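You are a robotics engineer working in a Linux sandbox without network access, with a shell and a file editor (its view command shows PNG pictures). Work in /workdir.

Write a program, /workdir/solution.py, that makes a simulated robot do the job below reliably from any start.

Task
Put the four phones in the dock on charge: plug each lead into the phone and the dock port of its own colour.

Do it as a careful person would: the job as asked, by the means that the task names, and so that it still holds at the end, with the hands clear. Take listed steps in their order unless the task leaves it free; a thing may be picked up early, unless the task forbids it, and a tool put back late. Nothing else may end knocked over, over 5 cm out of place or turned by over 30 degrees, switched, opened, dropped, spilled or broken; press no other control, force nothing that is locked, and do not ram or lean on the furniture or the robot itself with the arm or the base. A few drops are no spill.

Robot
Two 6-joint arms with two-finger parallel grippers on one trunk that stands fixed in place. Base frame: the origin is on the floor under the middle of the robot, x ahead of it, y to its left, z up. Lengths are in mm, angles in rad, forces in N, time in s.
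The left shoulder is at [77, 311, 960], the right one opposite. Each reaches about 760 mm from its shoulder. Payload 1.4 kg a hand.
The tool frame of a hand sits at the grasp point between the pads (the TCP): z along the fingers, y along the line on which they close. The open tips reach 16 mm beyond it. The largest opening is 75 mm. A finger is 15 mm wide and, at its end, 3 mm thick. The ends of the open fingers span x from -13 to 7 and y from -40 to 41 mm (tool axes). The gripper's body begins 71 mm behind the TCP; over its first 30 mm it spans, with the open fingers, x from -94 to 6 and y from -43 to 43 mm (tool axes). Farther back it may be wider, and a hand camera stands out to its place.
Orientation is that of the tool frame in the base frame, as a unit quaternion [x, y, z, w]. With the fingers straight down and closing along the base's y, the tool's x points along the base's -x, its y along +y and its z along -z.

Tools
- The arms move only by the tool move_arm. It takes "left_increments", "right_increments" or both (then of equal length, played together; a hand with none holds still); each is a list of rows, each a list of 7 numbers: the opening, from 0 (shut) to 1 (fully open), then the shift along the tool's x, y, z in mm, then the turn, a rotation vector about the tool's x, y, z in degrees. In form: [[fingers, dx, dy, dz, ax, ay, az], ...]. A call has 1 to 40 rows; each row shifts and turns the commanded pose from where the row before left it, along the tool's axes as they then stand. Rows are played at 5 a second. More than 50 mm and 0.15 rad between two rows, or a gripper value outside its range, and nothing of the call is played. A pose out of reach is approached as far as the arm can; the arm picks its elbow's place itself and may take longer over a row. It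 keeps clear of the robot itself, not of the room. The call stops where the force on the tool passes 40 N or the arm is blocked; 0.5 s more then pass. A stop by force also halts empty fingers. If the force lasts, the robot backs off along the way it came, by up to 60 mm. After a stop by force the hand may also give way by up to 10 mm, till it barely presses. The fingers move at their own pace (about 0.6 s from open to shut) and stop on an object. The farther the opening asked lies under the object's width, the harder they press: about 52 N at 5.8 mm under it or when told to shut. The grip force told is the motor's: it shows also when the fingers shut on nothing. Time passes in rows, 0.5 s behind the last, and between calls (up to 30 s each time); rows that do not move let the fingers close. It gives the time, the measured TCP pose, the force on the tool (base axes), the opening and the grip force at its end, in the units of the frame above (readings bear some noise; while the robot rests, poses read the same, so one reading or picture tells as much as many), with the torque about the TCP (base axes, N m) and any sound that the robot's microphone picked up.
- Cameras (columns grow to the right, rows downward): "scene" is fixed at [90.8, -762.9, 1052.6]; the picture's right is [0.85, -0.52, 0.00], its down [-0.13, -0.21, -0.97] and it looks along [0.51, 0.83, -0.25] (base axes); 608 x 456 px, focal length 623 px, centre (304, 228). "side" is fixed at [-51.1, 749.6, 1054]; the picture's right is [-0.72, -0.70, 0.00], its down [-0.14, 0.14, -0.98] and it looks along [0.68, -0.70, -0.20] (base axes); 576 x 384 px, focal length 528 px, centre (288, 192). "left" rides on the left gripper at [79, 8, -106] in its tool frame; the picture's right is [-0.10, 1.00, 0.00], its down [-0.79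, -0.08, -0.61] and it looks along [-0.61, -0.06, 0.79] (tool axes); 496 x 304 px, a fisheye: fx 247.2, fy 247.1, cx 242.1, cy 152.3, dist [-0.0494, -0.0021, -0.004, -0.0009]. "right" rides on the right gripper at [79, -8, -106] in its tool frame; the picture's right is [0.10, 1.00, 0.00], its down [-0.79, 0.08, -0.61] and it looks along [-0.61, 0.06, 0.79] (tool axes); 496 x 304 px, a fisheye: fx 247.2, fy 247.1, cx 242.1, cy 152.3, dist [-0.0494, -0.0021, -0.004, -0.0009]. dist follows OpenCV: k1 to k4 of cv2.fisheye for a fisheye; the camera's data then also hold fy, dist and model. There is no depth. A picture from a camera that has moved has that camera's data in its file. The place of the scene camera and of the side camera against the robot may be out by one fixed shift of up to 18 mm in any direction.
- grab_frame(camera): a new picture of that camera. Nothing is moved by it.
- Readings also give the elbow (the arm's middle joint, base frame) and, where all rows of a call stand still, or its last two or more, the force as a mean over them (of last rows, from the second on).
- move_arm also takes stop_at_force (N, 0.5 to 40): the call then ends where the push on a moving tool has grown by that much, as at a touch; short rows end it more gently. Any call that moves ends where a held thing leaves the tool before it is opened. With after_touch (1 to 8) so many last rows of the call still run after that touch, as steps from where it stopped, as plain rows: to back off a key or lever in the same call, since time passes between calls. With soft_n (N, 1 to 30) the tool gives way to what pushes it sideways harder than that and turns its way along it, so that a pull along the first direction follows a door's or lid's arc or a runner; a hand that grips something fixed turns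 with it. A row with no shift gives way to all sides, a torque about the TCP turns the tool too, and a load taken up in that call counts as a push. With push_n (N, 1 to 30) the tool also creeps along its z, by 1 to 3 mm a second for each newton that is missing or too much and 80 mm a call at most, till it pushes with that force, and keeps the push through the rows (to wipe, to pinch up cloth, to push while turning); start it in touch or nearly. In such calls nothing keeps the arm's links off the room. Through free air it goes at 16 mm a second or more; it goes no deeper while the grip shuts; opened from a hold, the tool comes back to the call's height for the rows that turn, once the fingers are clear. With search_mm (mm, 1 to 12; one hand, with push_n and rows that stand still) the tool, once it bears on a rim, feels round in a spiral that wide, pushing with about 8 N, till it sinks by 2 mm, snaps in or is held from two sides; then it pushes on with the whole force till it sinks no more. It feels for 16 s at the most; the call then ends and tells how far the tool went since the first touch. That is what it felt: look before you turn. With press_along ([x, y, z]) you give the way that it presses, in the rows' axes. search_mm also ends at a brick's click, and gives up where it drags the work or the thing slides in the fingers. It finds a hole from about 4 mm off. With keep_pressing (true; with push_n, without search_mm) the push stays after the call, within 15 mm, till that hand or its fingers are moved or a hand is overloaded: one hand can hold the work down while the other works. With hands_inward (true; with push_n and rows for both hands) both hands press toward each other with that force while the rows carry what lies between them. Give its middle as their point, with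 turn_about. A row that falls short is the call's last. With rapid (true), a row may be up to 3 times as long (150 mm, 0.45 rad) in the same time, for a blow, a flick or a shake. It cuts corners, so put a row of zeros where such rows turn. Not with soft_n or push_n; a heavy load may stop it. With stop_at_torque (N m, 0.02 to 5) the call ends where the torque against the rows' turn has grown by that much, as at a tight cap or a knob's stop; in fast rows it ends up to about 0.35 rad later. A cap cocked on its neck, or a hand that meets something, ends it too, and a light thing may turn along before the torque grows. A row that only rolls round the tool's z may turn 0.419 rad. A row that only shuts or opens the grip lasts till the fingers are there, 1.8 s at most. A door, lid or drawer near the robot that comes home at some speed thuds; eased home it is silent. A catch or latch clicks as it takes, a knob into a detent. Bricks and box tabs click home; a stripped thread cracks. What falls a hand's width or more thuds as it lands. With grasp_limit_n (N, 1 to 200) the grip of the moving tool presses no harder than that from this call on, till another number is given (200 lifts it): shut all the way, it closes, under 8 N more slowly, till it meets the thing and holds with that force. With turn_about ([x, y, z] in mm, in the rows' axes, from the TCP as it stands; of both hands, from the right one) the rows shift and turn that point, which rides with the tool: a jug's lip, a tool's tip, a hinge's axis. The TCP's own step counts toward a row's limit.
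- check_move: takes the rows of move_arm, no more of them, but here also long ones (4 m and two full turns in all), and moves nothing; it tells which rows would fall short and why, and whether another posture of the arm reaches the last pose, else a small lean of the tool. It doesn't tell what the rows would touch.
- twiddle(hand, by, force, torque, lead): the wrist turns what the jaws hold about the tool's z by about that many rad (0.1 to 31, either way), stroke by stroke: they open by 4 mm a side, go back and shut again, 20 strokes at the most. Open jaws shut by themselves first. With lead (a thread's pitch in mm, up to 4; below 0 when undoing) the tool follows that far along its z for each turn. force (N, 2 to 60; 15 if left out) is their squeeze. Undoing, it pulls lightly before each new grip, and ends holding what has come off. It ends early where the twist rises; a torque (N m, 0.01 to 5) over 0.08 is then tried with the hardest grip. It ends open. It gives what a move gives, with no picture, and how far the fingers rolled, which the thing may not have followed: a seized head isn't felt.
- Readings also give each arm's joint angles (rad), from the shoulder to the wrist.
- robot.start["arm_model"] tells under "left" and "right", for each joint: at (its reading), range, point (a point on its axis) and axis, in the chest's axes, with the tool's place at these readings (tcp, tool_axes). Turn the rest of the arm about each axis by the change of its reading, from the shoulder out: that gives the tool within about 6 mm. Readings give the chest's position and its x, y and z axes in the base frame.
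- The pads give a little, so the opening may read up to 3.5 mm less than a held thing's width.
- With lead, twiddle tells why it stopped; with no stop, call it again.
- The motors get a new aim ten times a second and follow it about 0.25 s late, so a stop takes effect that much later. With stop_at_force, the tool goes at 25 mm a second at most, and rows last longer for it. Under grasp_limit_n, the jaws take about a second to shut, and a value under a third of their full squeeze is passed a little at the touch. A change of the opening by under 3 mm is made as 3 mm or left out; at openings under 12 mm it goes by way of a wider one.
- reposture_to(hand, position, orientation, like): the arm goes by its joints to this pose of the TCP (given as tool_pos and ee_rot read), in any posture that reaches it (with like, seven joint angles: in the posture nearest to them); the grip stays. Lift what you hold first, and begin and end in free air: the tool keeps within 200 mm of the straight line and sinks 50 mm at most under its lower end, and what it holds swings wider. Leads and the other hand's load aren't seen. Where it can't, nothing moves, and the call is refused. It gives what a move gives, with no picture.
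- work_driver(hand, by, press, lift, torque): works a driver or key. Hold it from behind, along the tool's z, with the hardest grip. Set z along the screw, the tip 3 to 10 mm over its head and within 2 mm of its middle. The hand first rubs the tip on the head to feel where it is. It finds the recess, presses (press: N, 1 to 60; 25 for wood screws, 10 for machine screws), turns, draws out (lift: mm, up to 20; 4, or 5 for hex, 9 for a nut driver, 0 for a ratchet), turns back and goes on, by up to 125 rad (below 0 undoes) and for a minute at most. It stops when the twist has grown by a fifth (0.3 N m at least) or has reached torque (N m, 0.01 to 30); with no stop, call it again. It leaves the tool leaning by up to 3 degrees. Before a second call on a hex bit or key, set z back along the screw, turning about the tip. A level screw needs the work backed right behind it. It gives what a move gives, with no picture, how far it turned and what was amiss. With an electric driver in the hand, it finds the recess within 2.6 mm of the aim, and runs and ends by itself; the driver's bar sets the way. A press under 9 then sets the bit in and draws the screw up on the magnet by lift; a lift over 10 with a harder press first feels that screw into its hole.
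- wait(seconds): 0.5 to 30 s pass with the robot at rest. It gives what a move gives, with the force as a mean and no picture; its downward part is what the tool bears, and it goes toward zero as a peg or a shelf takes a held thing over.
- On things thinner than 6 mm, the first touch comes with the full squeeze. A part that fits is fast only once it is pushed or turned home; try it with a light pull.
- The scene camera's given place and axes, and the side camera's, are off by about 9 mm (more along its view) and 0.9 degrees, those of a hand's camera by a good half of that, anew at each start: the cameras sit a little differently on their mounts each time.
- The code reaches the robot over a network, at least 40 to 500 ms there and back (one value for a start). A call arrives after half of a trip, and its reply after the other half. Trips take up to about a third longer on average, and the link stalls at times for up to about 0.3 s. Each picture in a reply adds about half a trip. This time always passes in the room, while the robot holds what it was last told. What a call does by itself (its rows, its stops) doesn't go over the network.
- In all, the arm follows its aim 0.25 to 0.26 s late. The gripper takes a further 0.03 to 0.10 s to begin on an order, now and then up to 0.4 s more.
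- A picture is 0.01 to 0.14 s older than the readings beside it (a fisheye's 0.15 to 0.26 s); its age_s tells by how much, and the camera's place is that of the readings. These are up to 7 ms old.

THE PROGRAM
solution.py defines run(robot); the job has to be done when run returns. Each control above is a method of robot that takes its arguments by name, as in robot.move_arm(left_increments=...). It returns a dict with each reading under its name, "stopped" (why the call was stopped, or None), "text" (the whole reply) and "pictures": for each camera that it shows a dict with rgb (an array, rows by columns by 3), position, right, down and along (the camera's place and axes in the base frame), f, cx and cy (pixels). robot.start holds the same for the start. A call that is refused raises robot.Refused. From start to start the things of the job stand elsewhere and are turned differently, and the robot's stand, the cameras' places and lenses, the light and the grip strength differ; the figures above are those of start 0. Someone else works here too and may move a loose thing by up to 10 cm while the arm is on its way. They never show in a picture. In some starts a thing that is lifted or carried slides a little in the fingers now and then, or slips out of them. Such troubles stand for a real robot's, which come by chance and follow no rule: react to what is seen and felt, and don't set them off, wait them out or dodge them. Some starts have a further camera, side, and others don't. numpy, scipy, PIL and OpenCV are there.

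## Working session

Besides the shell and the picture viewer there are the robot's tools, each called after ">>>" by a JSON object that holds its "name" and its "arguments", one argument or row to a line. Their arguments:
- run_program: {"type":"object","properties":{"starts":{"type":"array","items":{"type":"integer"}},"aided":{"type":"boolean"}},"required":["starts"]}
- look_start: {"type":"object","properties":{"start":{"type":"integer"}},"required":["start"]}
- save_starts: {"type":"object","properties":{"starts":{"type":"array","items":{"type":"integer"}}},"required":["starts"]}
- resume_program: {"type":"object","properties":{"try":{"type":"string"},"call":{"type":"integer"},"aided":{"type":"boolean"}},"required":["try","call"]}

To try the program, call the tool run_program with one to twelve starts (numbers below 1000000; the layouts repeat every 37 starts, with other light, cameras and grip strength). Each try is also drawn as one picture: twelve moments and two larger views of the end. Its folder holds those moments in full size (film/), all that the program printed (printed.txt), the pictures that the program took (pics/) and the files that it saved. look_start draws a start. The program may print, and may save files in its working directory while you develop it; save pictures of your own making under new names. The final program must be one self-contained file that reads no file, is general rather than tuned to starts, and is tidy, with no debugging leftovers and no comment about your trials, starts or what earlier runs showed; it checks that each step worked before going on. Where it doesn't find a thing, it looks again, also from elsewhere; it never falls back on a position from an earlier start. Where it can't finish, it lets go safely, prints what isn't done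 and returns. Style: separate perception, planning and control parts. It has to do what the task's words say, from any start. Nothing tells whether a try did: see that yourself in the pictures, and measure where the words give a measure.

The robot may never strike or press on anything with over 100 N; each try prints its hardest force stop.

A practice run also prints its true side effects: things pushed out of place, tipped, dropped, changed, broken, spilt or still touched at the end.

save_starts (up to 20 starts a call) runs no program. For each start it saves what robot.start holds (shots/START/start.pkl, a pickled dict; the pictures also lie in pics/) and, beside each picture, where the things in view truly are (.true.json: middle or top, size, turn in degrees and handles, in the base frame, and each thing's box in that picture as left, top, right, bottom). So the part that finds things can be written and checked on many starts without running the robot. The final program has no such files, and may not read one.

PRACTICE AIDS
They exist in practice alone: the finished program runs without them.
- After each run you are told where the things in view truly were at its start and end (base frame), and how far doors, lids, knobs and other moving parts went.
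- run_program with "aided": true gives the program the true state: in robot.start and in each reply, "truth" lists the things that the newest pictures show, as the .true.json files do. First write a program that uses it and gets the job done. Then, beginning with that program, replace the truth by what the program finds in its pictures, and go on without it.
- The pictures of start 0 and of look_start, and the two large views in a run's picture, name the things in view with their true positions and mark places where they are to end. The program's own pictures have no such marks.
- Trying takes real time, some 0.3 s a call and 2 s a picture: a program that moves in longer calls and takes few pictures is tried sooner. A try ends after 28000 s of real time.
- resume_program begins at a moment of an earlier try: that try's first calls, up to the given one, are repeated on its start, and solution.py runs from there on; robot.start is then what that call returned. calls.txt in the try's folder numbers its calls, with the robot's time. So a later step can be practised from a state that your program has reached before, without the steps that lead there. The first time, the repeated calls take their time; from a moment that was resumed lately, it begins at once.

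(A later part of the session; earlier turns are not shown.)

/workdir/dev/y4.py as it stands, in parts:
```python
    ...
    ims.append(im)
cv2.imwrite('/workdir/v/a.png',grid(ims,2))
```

View /workdir/runs/065_start74/film.png

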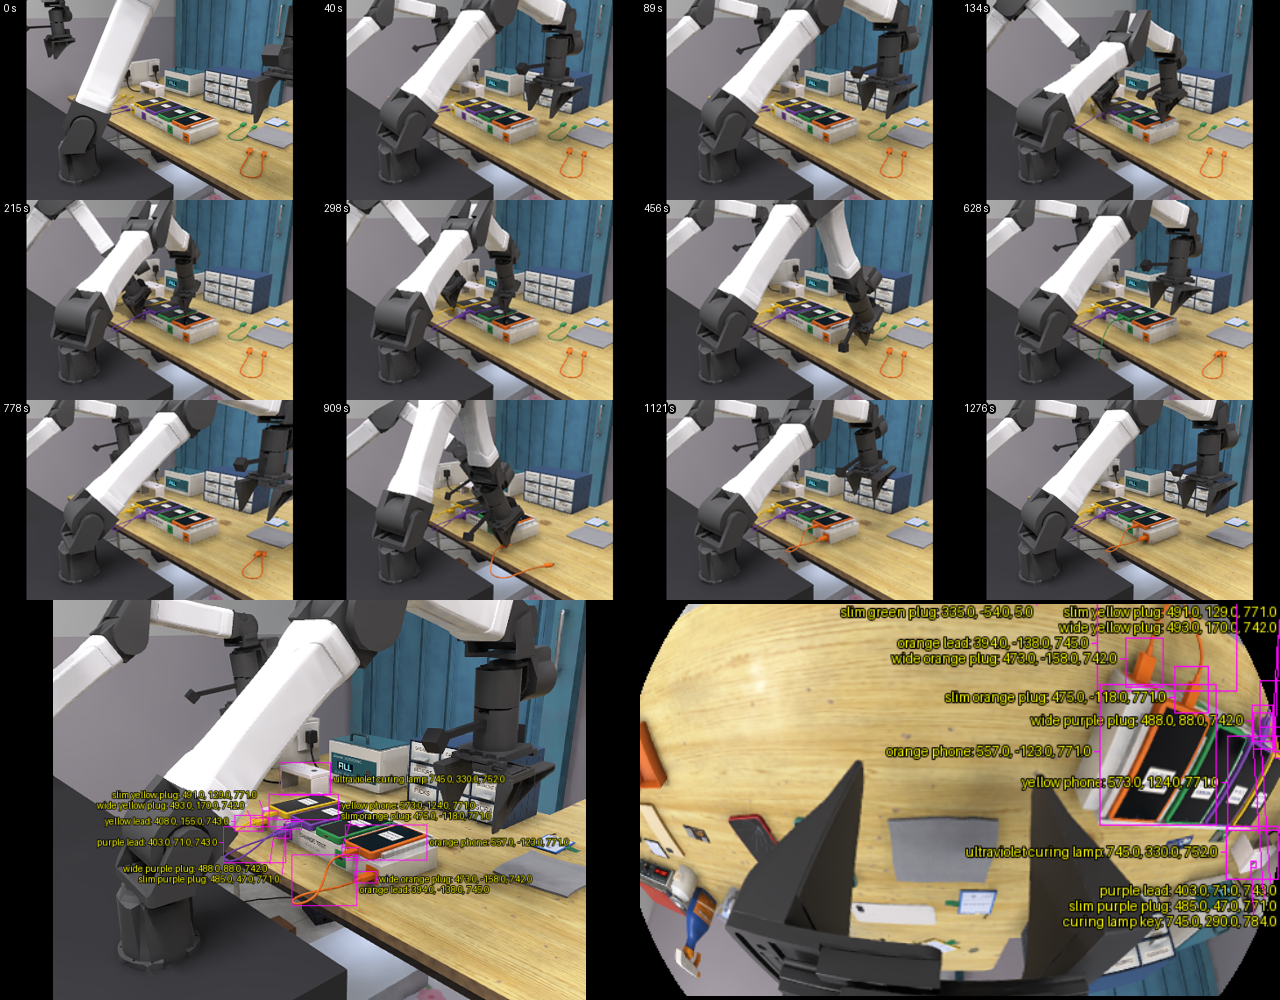

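```bash
cd /workdir; cat > dev/ps.py <<'E'
"""ps.py RUN out cols scale first last [side] [step]: sheet of a run's own pictures"""
import sys,glob,cv2,numpy as np,re
run,out,cols,k,a,b=sys.argv[1],sys.argv[2],int(sys.argv[3]),float(sys.argv[4]),int(sys.argv[5]),int(sys.argv[6])
side=sys.argv[7] if len(sys.argv)>7 else ''
step=int(sys.argv[8]) if len(sys.argv)>8 else 1
T={int(l.split()[0]):l.split()[1] for l in open(f'/workdir/runs/{run}/calls.txt') if l[0].isdigit()}
fs=sorted((int(f.split('/')[-1].split('_')[0]),f) for f in glob.glob(f'/workdir/runs/{run}/pics/*{side}.png'))
fs=[(n,f) for n,f in fs if a<=n<=b][::step]
ims=[]
for n,f in fs:
    im=cv2.resize(cv2.imread(f),(int(496*k),int(304*k)),interpolation=cv2.INTER_AREA if k<1 else cv2.INTER_CUBIC)
    cv2.putText(im,f"{n}{f.split('_')[-1][0]} {T.get(n-1,'')}",(3,14),0,.5,(0,0,255),2); ims.append(im)
while len(ims)%cols: ims.append(0*ims[0])
cv2.imwrite('/workdir/v/'+out,np.vstack([np.hstack(ims[i:i+cols]) for i in range(0,len(ims),cols)]))
print(len(fs))
E
awk '$2>440 && $2<445 || $2>620 && $2<630 || $2>700 && $2<705' runs/065_start74/calls.txt; python3 dev/ps.py 065_start74 a.png 5 0.62 330 600 right 1
```

```text
320 442.7 s move_arm
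321 442.8 s grab_frame
438 621.1 s move_arm
439 621.2 s grab_frame
440 621.9 s check_move
441 623.8 s move_arm
442 624.0 s grab_frame
443 625.9 s check_move
444 628.4 s move_arm
445 628.6 s grab_frame
484 701.1 s move_arm
485 701.3 s check_move
486 703.5 s move_arm
487 703.7 s check_move
39
```

View /workdir/v/a.png

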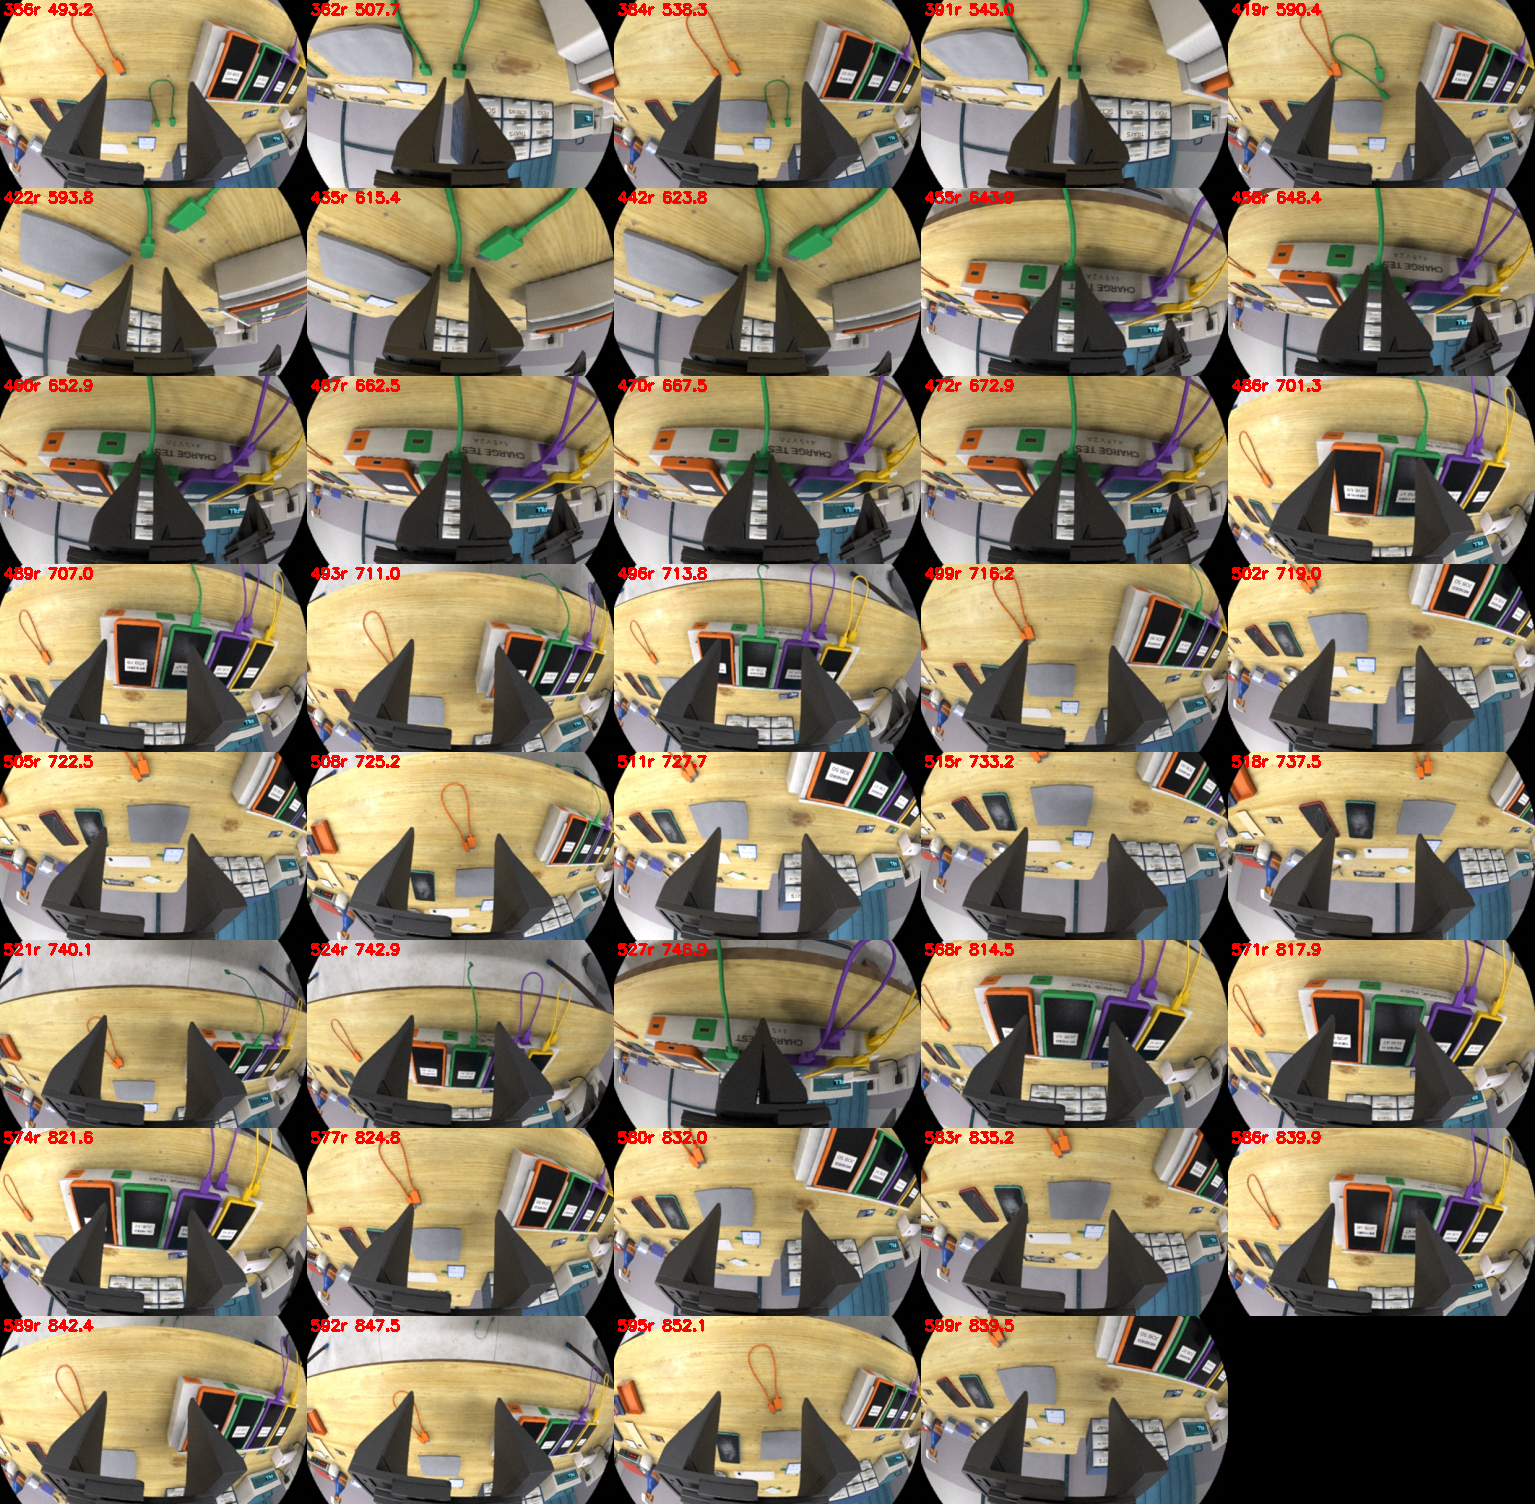

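View /workdir/runs/065_start76/film.png

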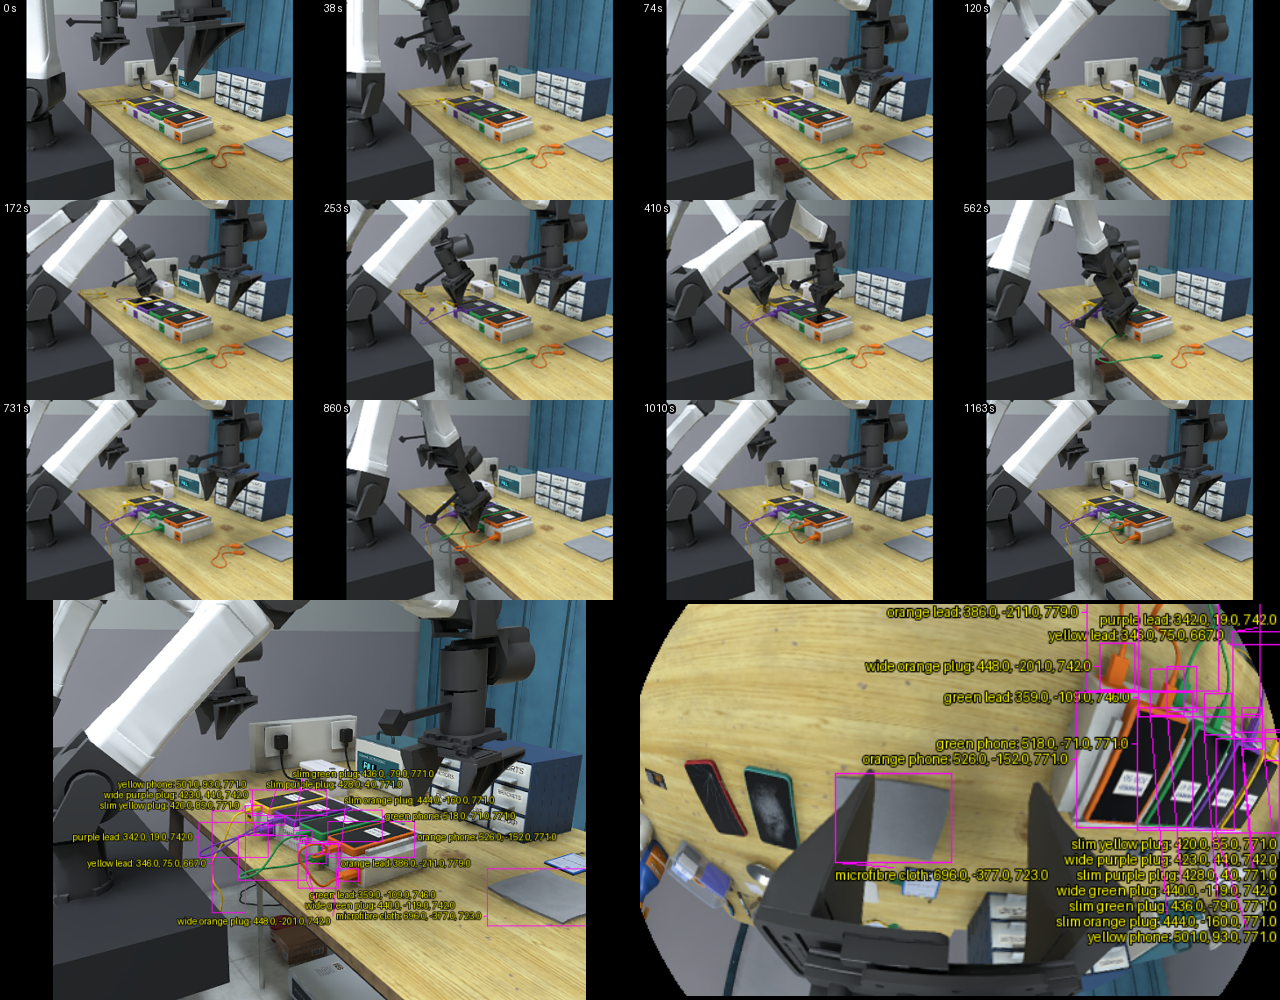

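```bash
cd /workdir; python3 dev/ps.py 065_start76 a.png 5 0.6 30 440 left 2
```

```text
24
```

View /workdir/v/a.png

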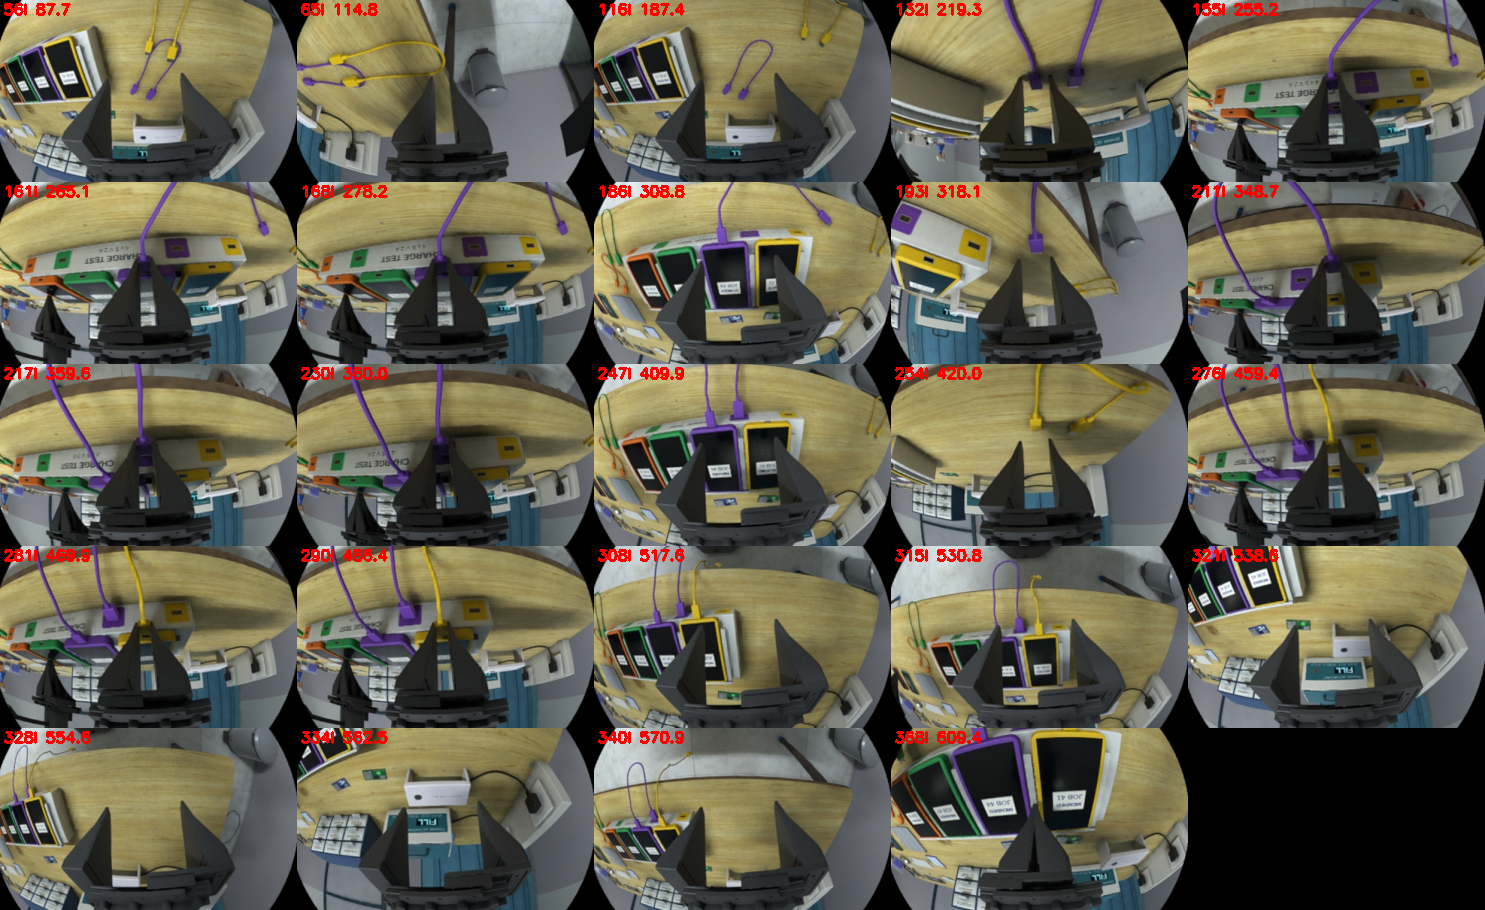

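```bash
cd /workdir; ls runs/065_start75/pics/*right.png | wc -l; python3 dev/ps.py 065_start75 a.png 6 0.52 300 900 right 2; python3 dev/ps.py 065_start75 b.png 6 0.52 900 1600 right 3
```

```text
222
43
40
```

View /workdir/v/a.png

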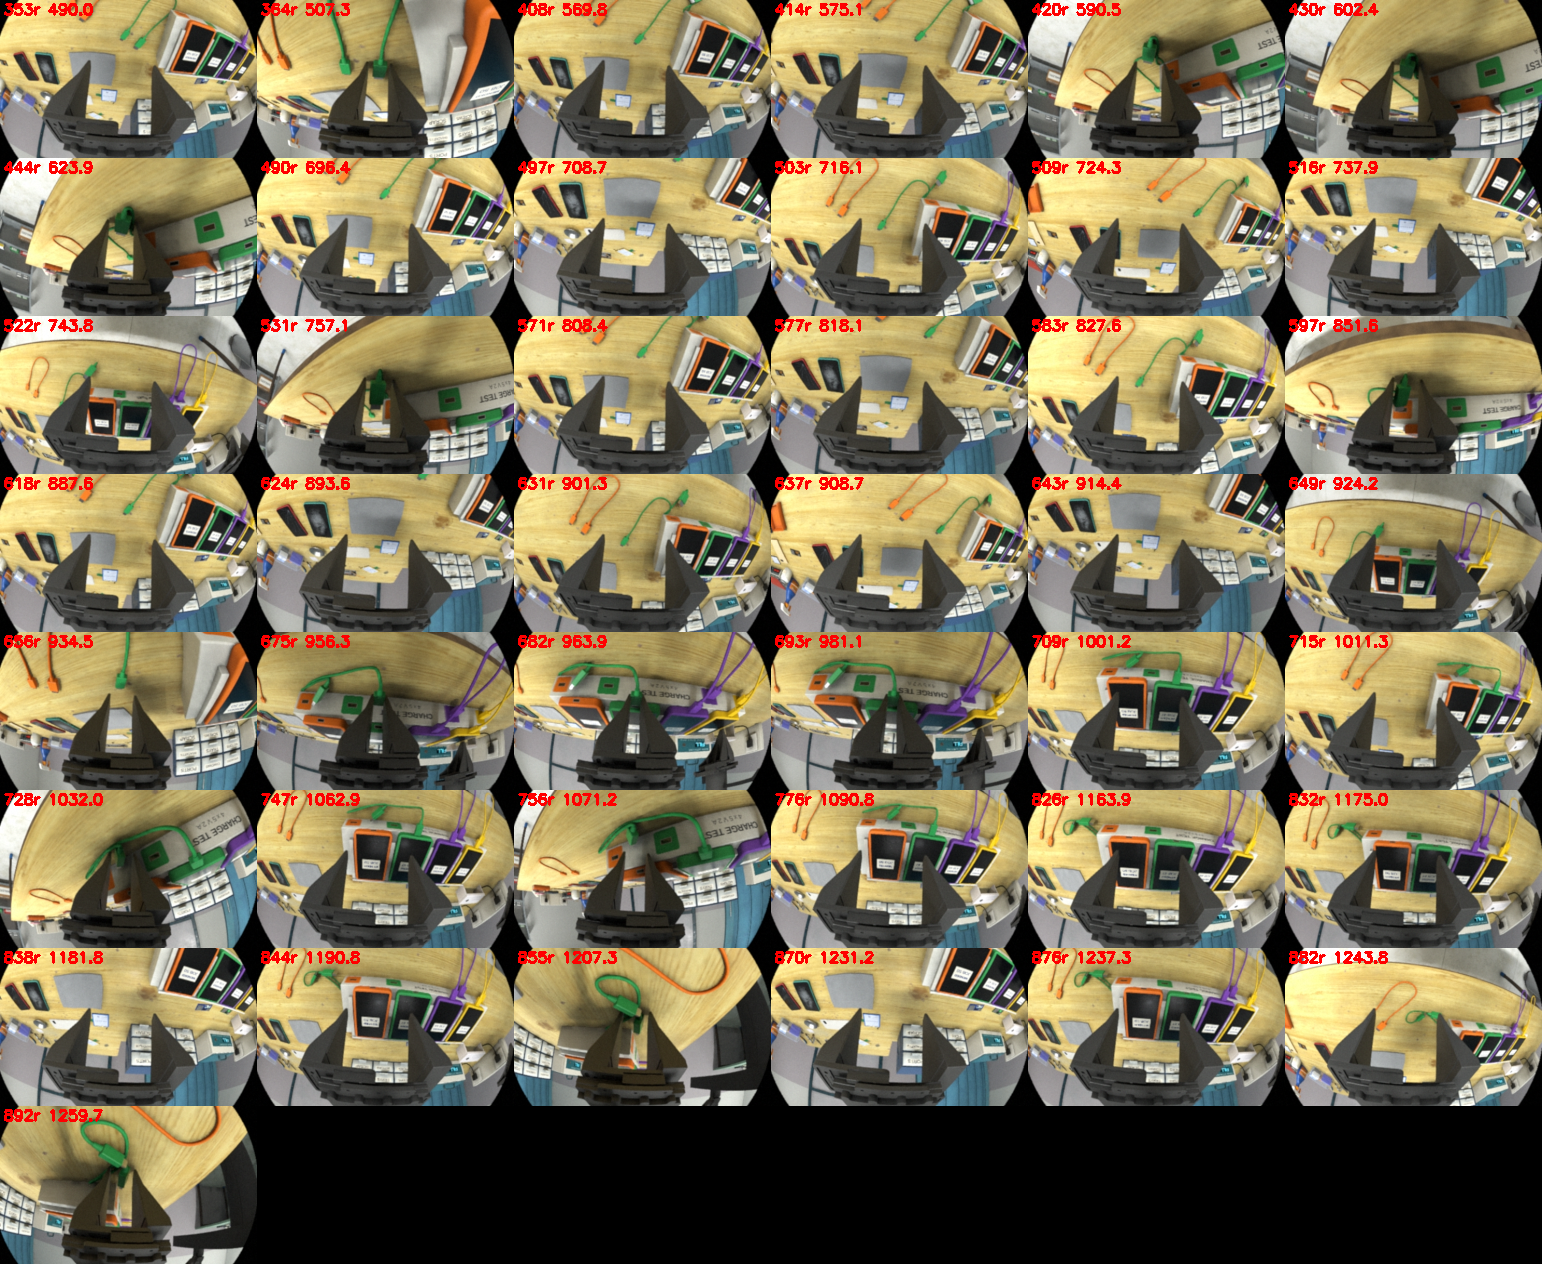

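```bash
cd /workdir; python3 dev/ps.py 065_start75 a.png 3 1 360 445 right 1; sed -n 360,410p runs/065_start75/calls.txt | tr '\n' ';'
```

```text
11
360 503.8 s grab_frame;361 504.1 s check_move;362 507.1 s move_arm;363 507.3 s check_move;364 509.4 s move_arm;365 509.6 s grab_frame;366 511.5 s check_move;367 513.4 s move_arm;368 513.5 s grab_frame;369 515.5 s check_move;370 517.6 s move_arm;371 517.8 s grab_frame;372 520.0 s check_move;373 523.1 s move_arm;374 523.2 s grab_frame;375 525.2 s check_move;376 529.6 s move_arm;377 529.8 s grab_frame;378 530.6 s check_move;379 532.3 s move_arm;380 532.4 s grab_frame;381 533.1 s check_move;382 535.3 s move_arm;383 536.4 s move_arm;384 537.5 s move_arm;385 538.5 s move_arm;386 538.7 s grab_frame;387 540.8 s move_arm;388 542.9 s move_arm;389 544.0 s move_arm;390 545.1 s move_arm;391 546.2 s move_arm;392 547.2 s move_arm;393 548.3 s move_arm;394 548.5 s grab_frame;395 550.6 s move_arm;396 552.3 s move_arm;397 553.4 s move_arm;398 554.4 s move_arm;399 555.5 s move_arm;400 555.6 s grab_frame;401 557.4 s move_arm;402 557.6 s check_move;403 564.6 s move_arm;404 564.8 s check_move;405 568.2 s move_arm;406 568.4 s grab_frame;407 569.8 s move_arm;408 571.3 s move_arm;409 572.8 s move_arm;410 574.3 s move_arm;
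```

View /workdir/v/a.png

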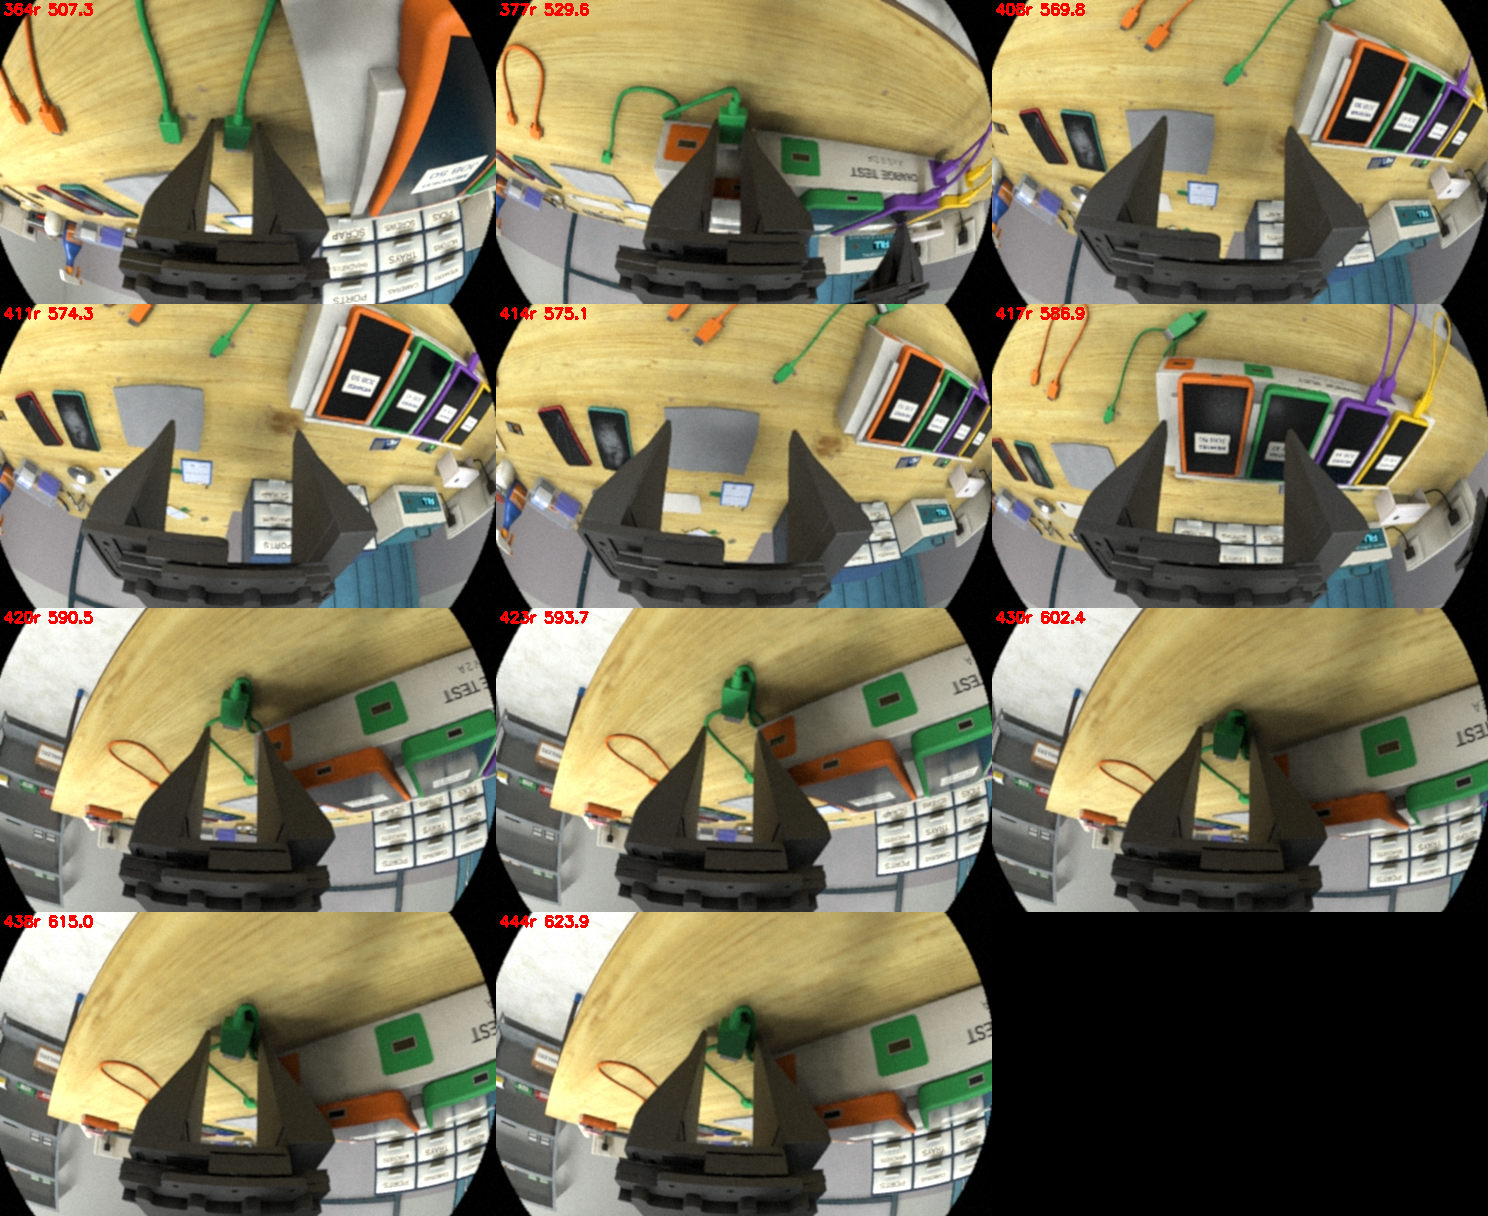

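```bash
cd /workdir; python3 dev/ps.py 065_start75 a.png 4 0.75 20 362 right 1; python3 dev/ps.py 065_start78 b.png 6 0.52 30 700 left 2
```

```text
14
52
```

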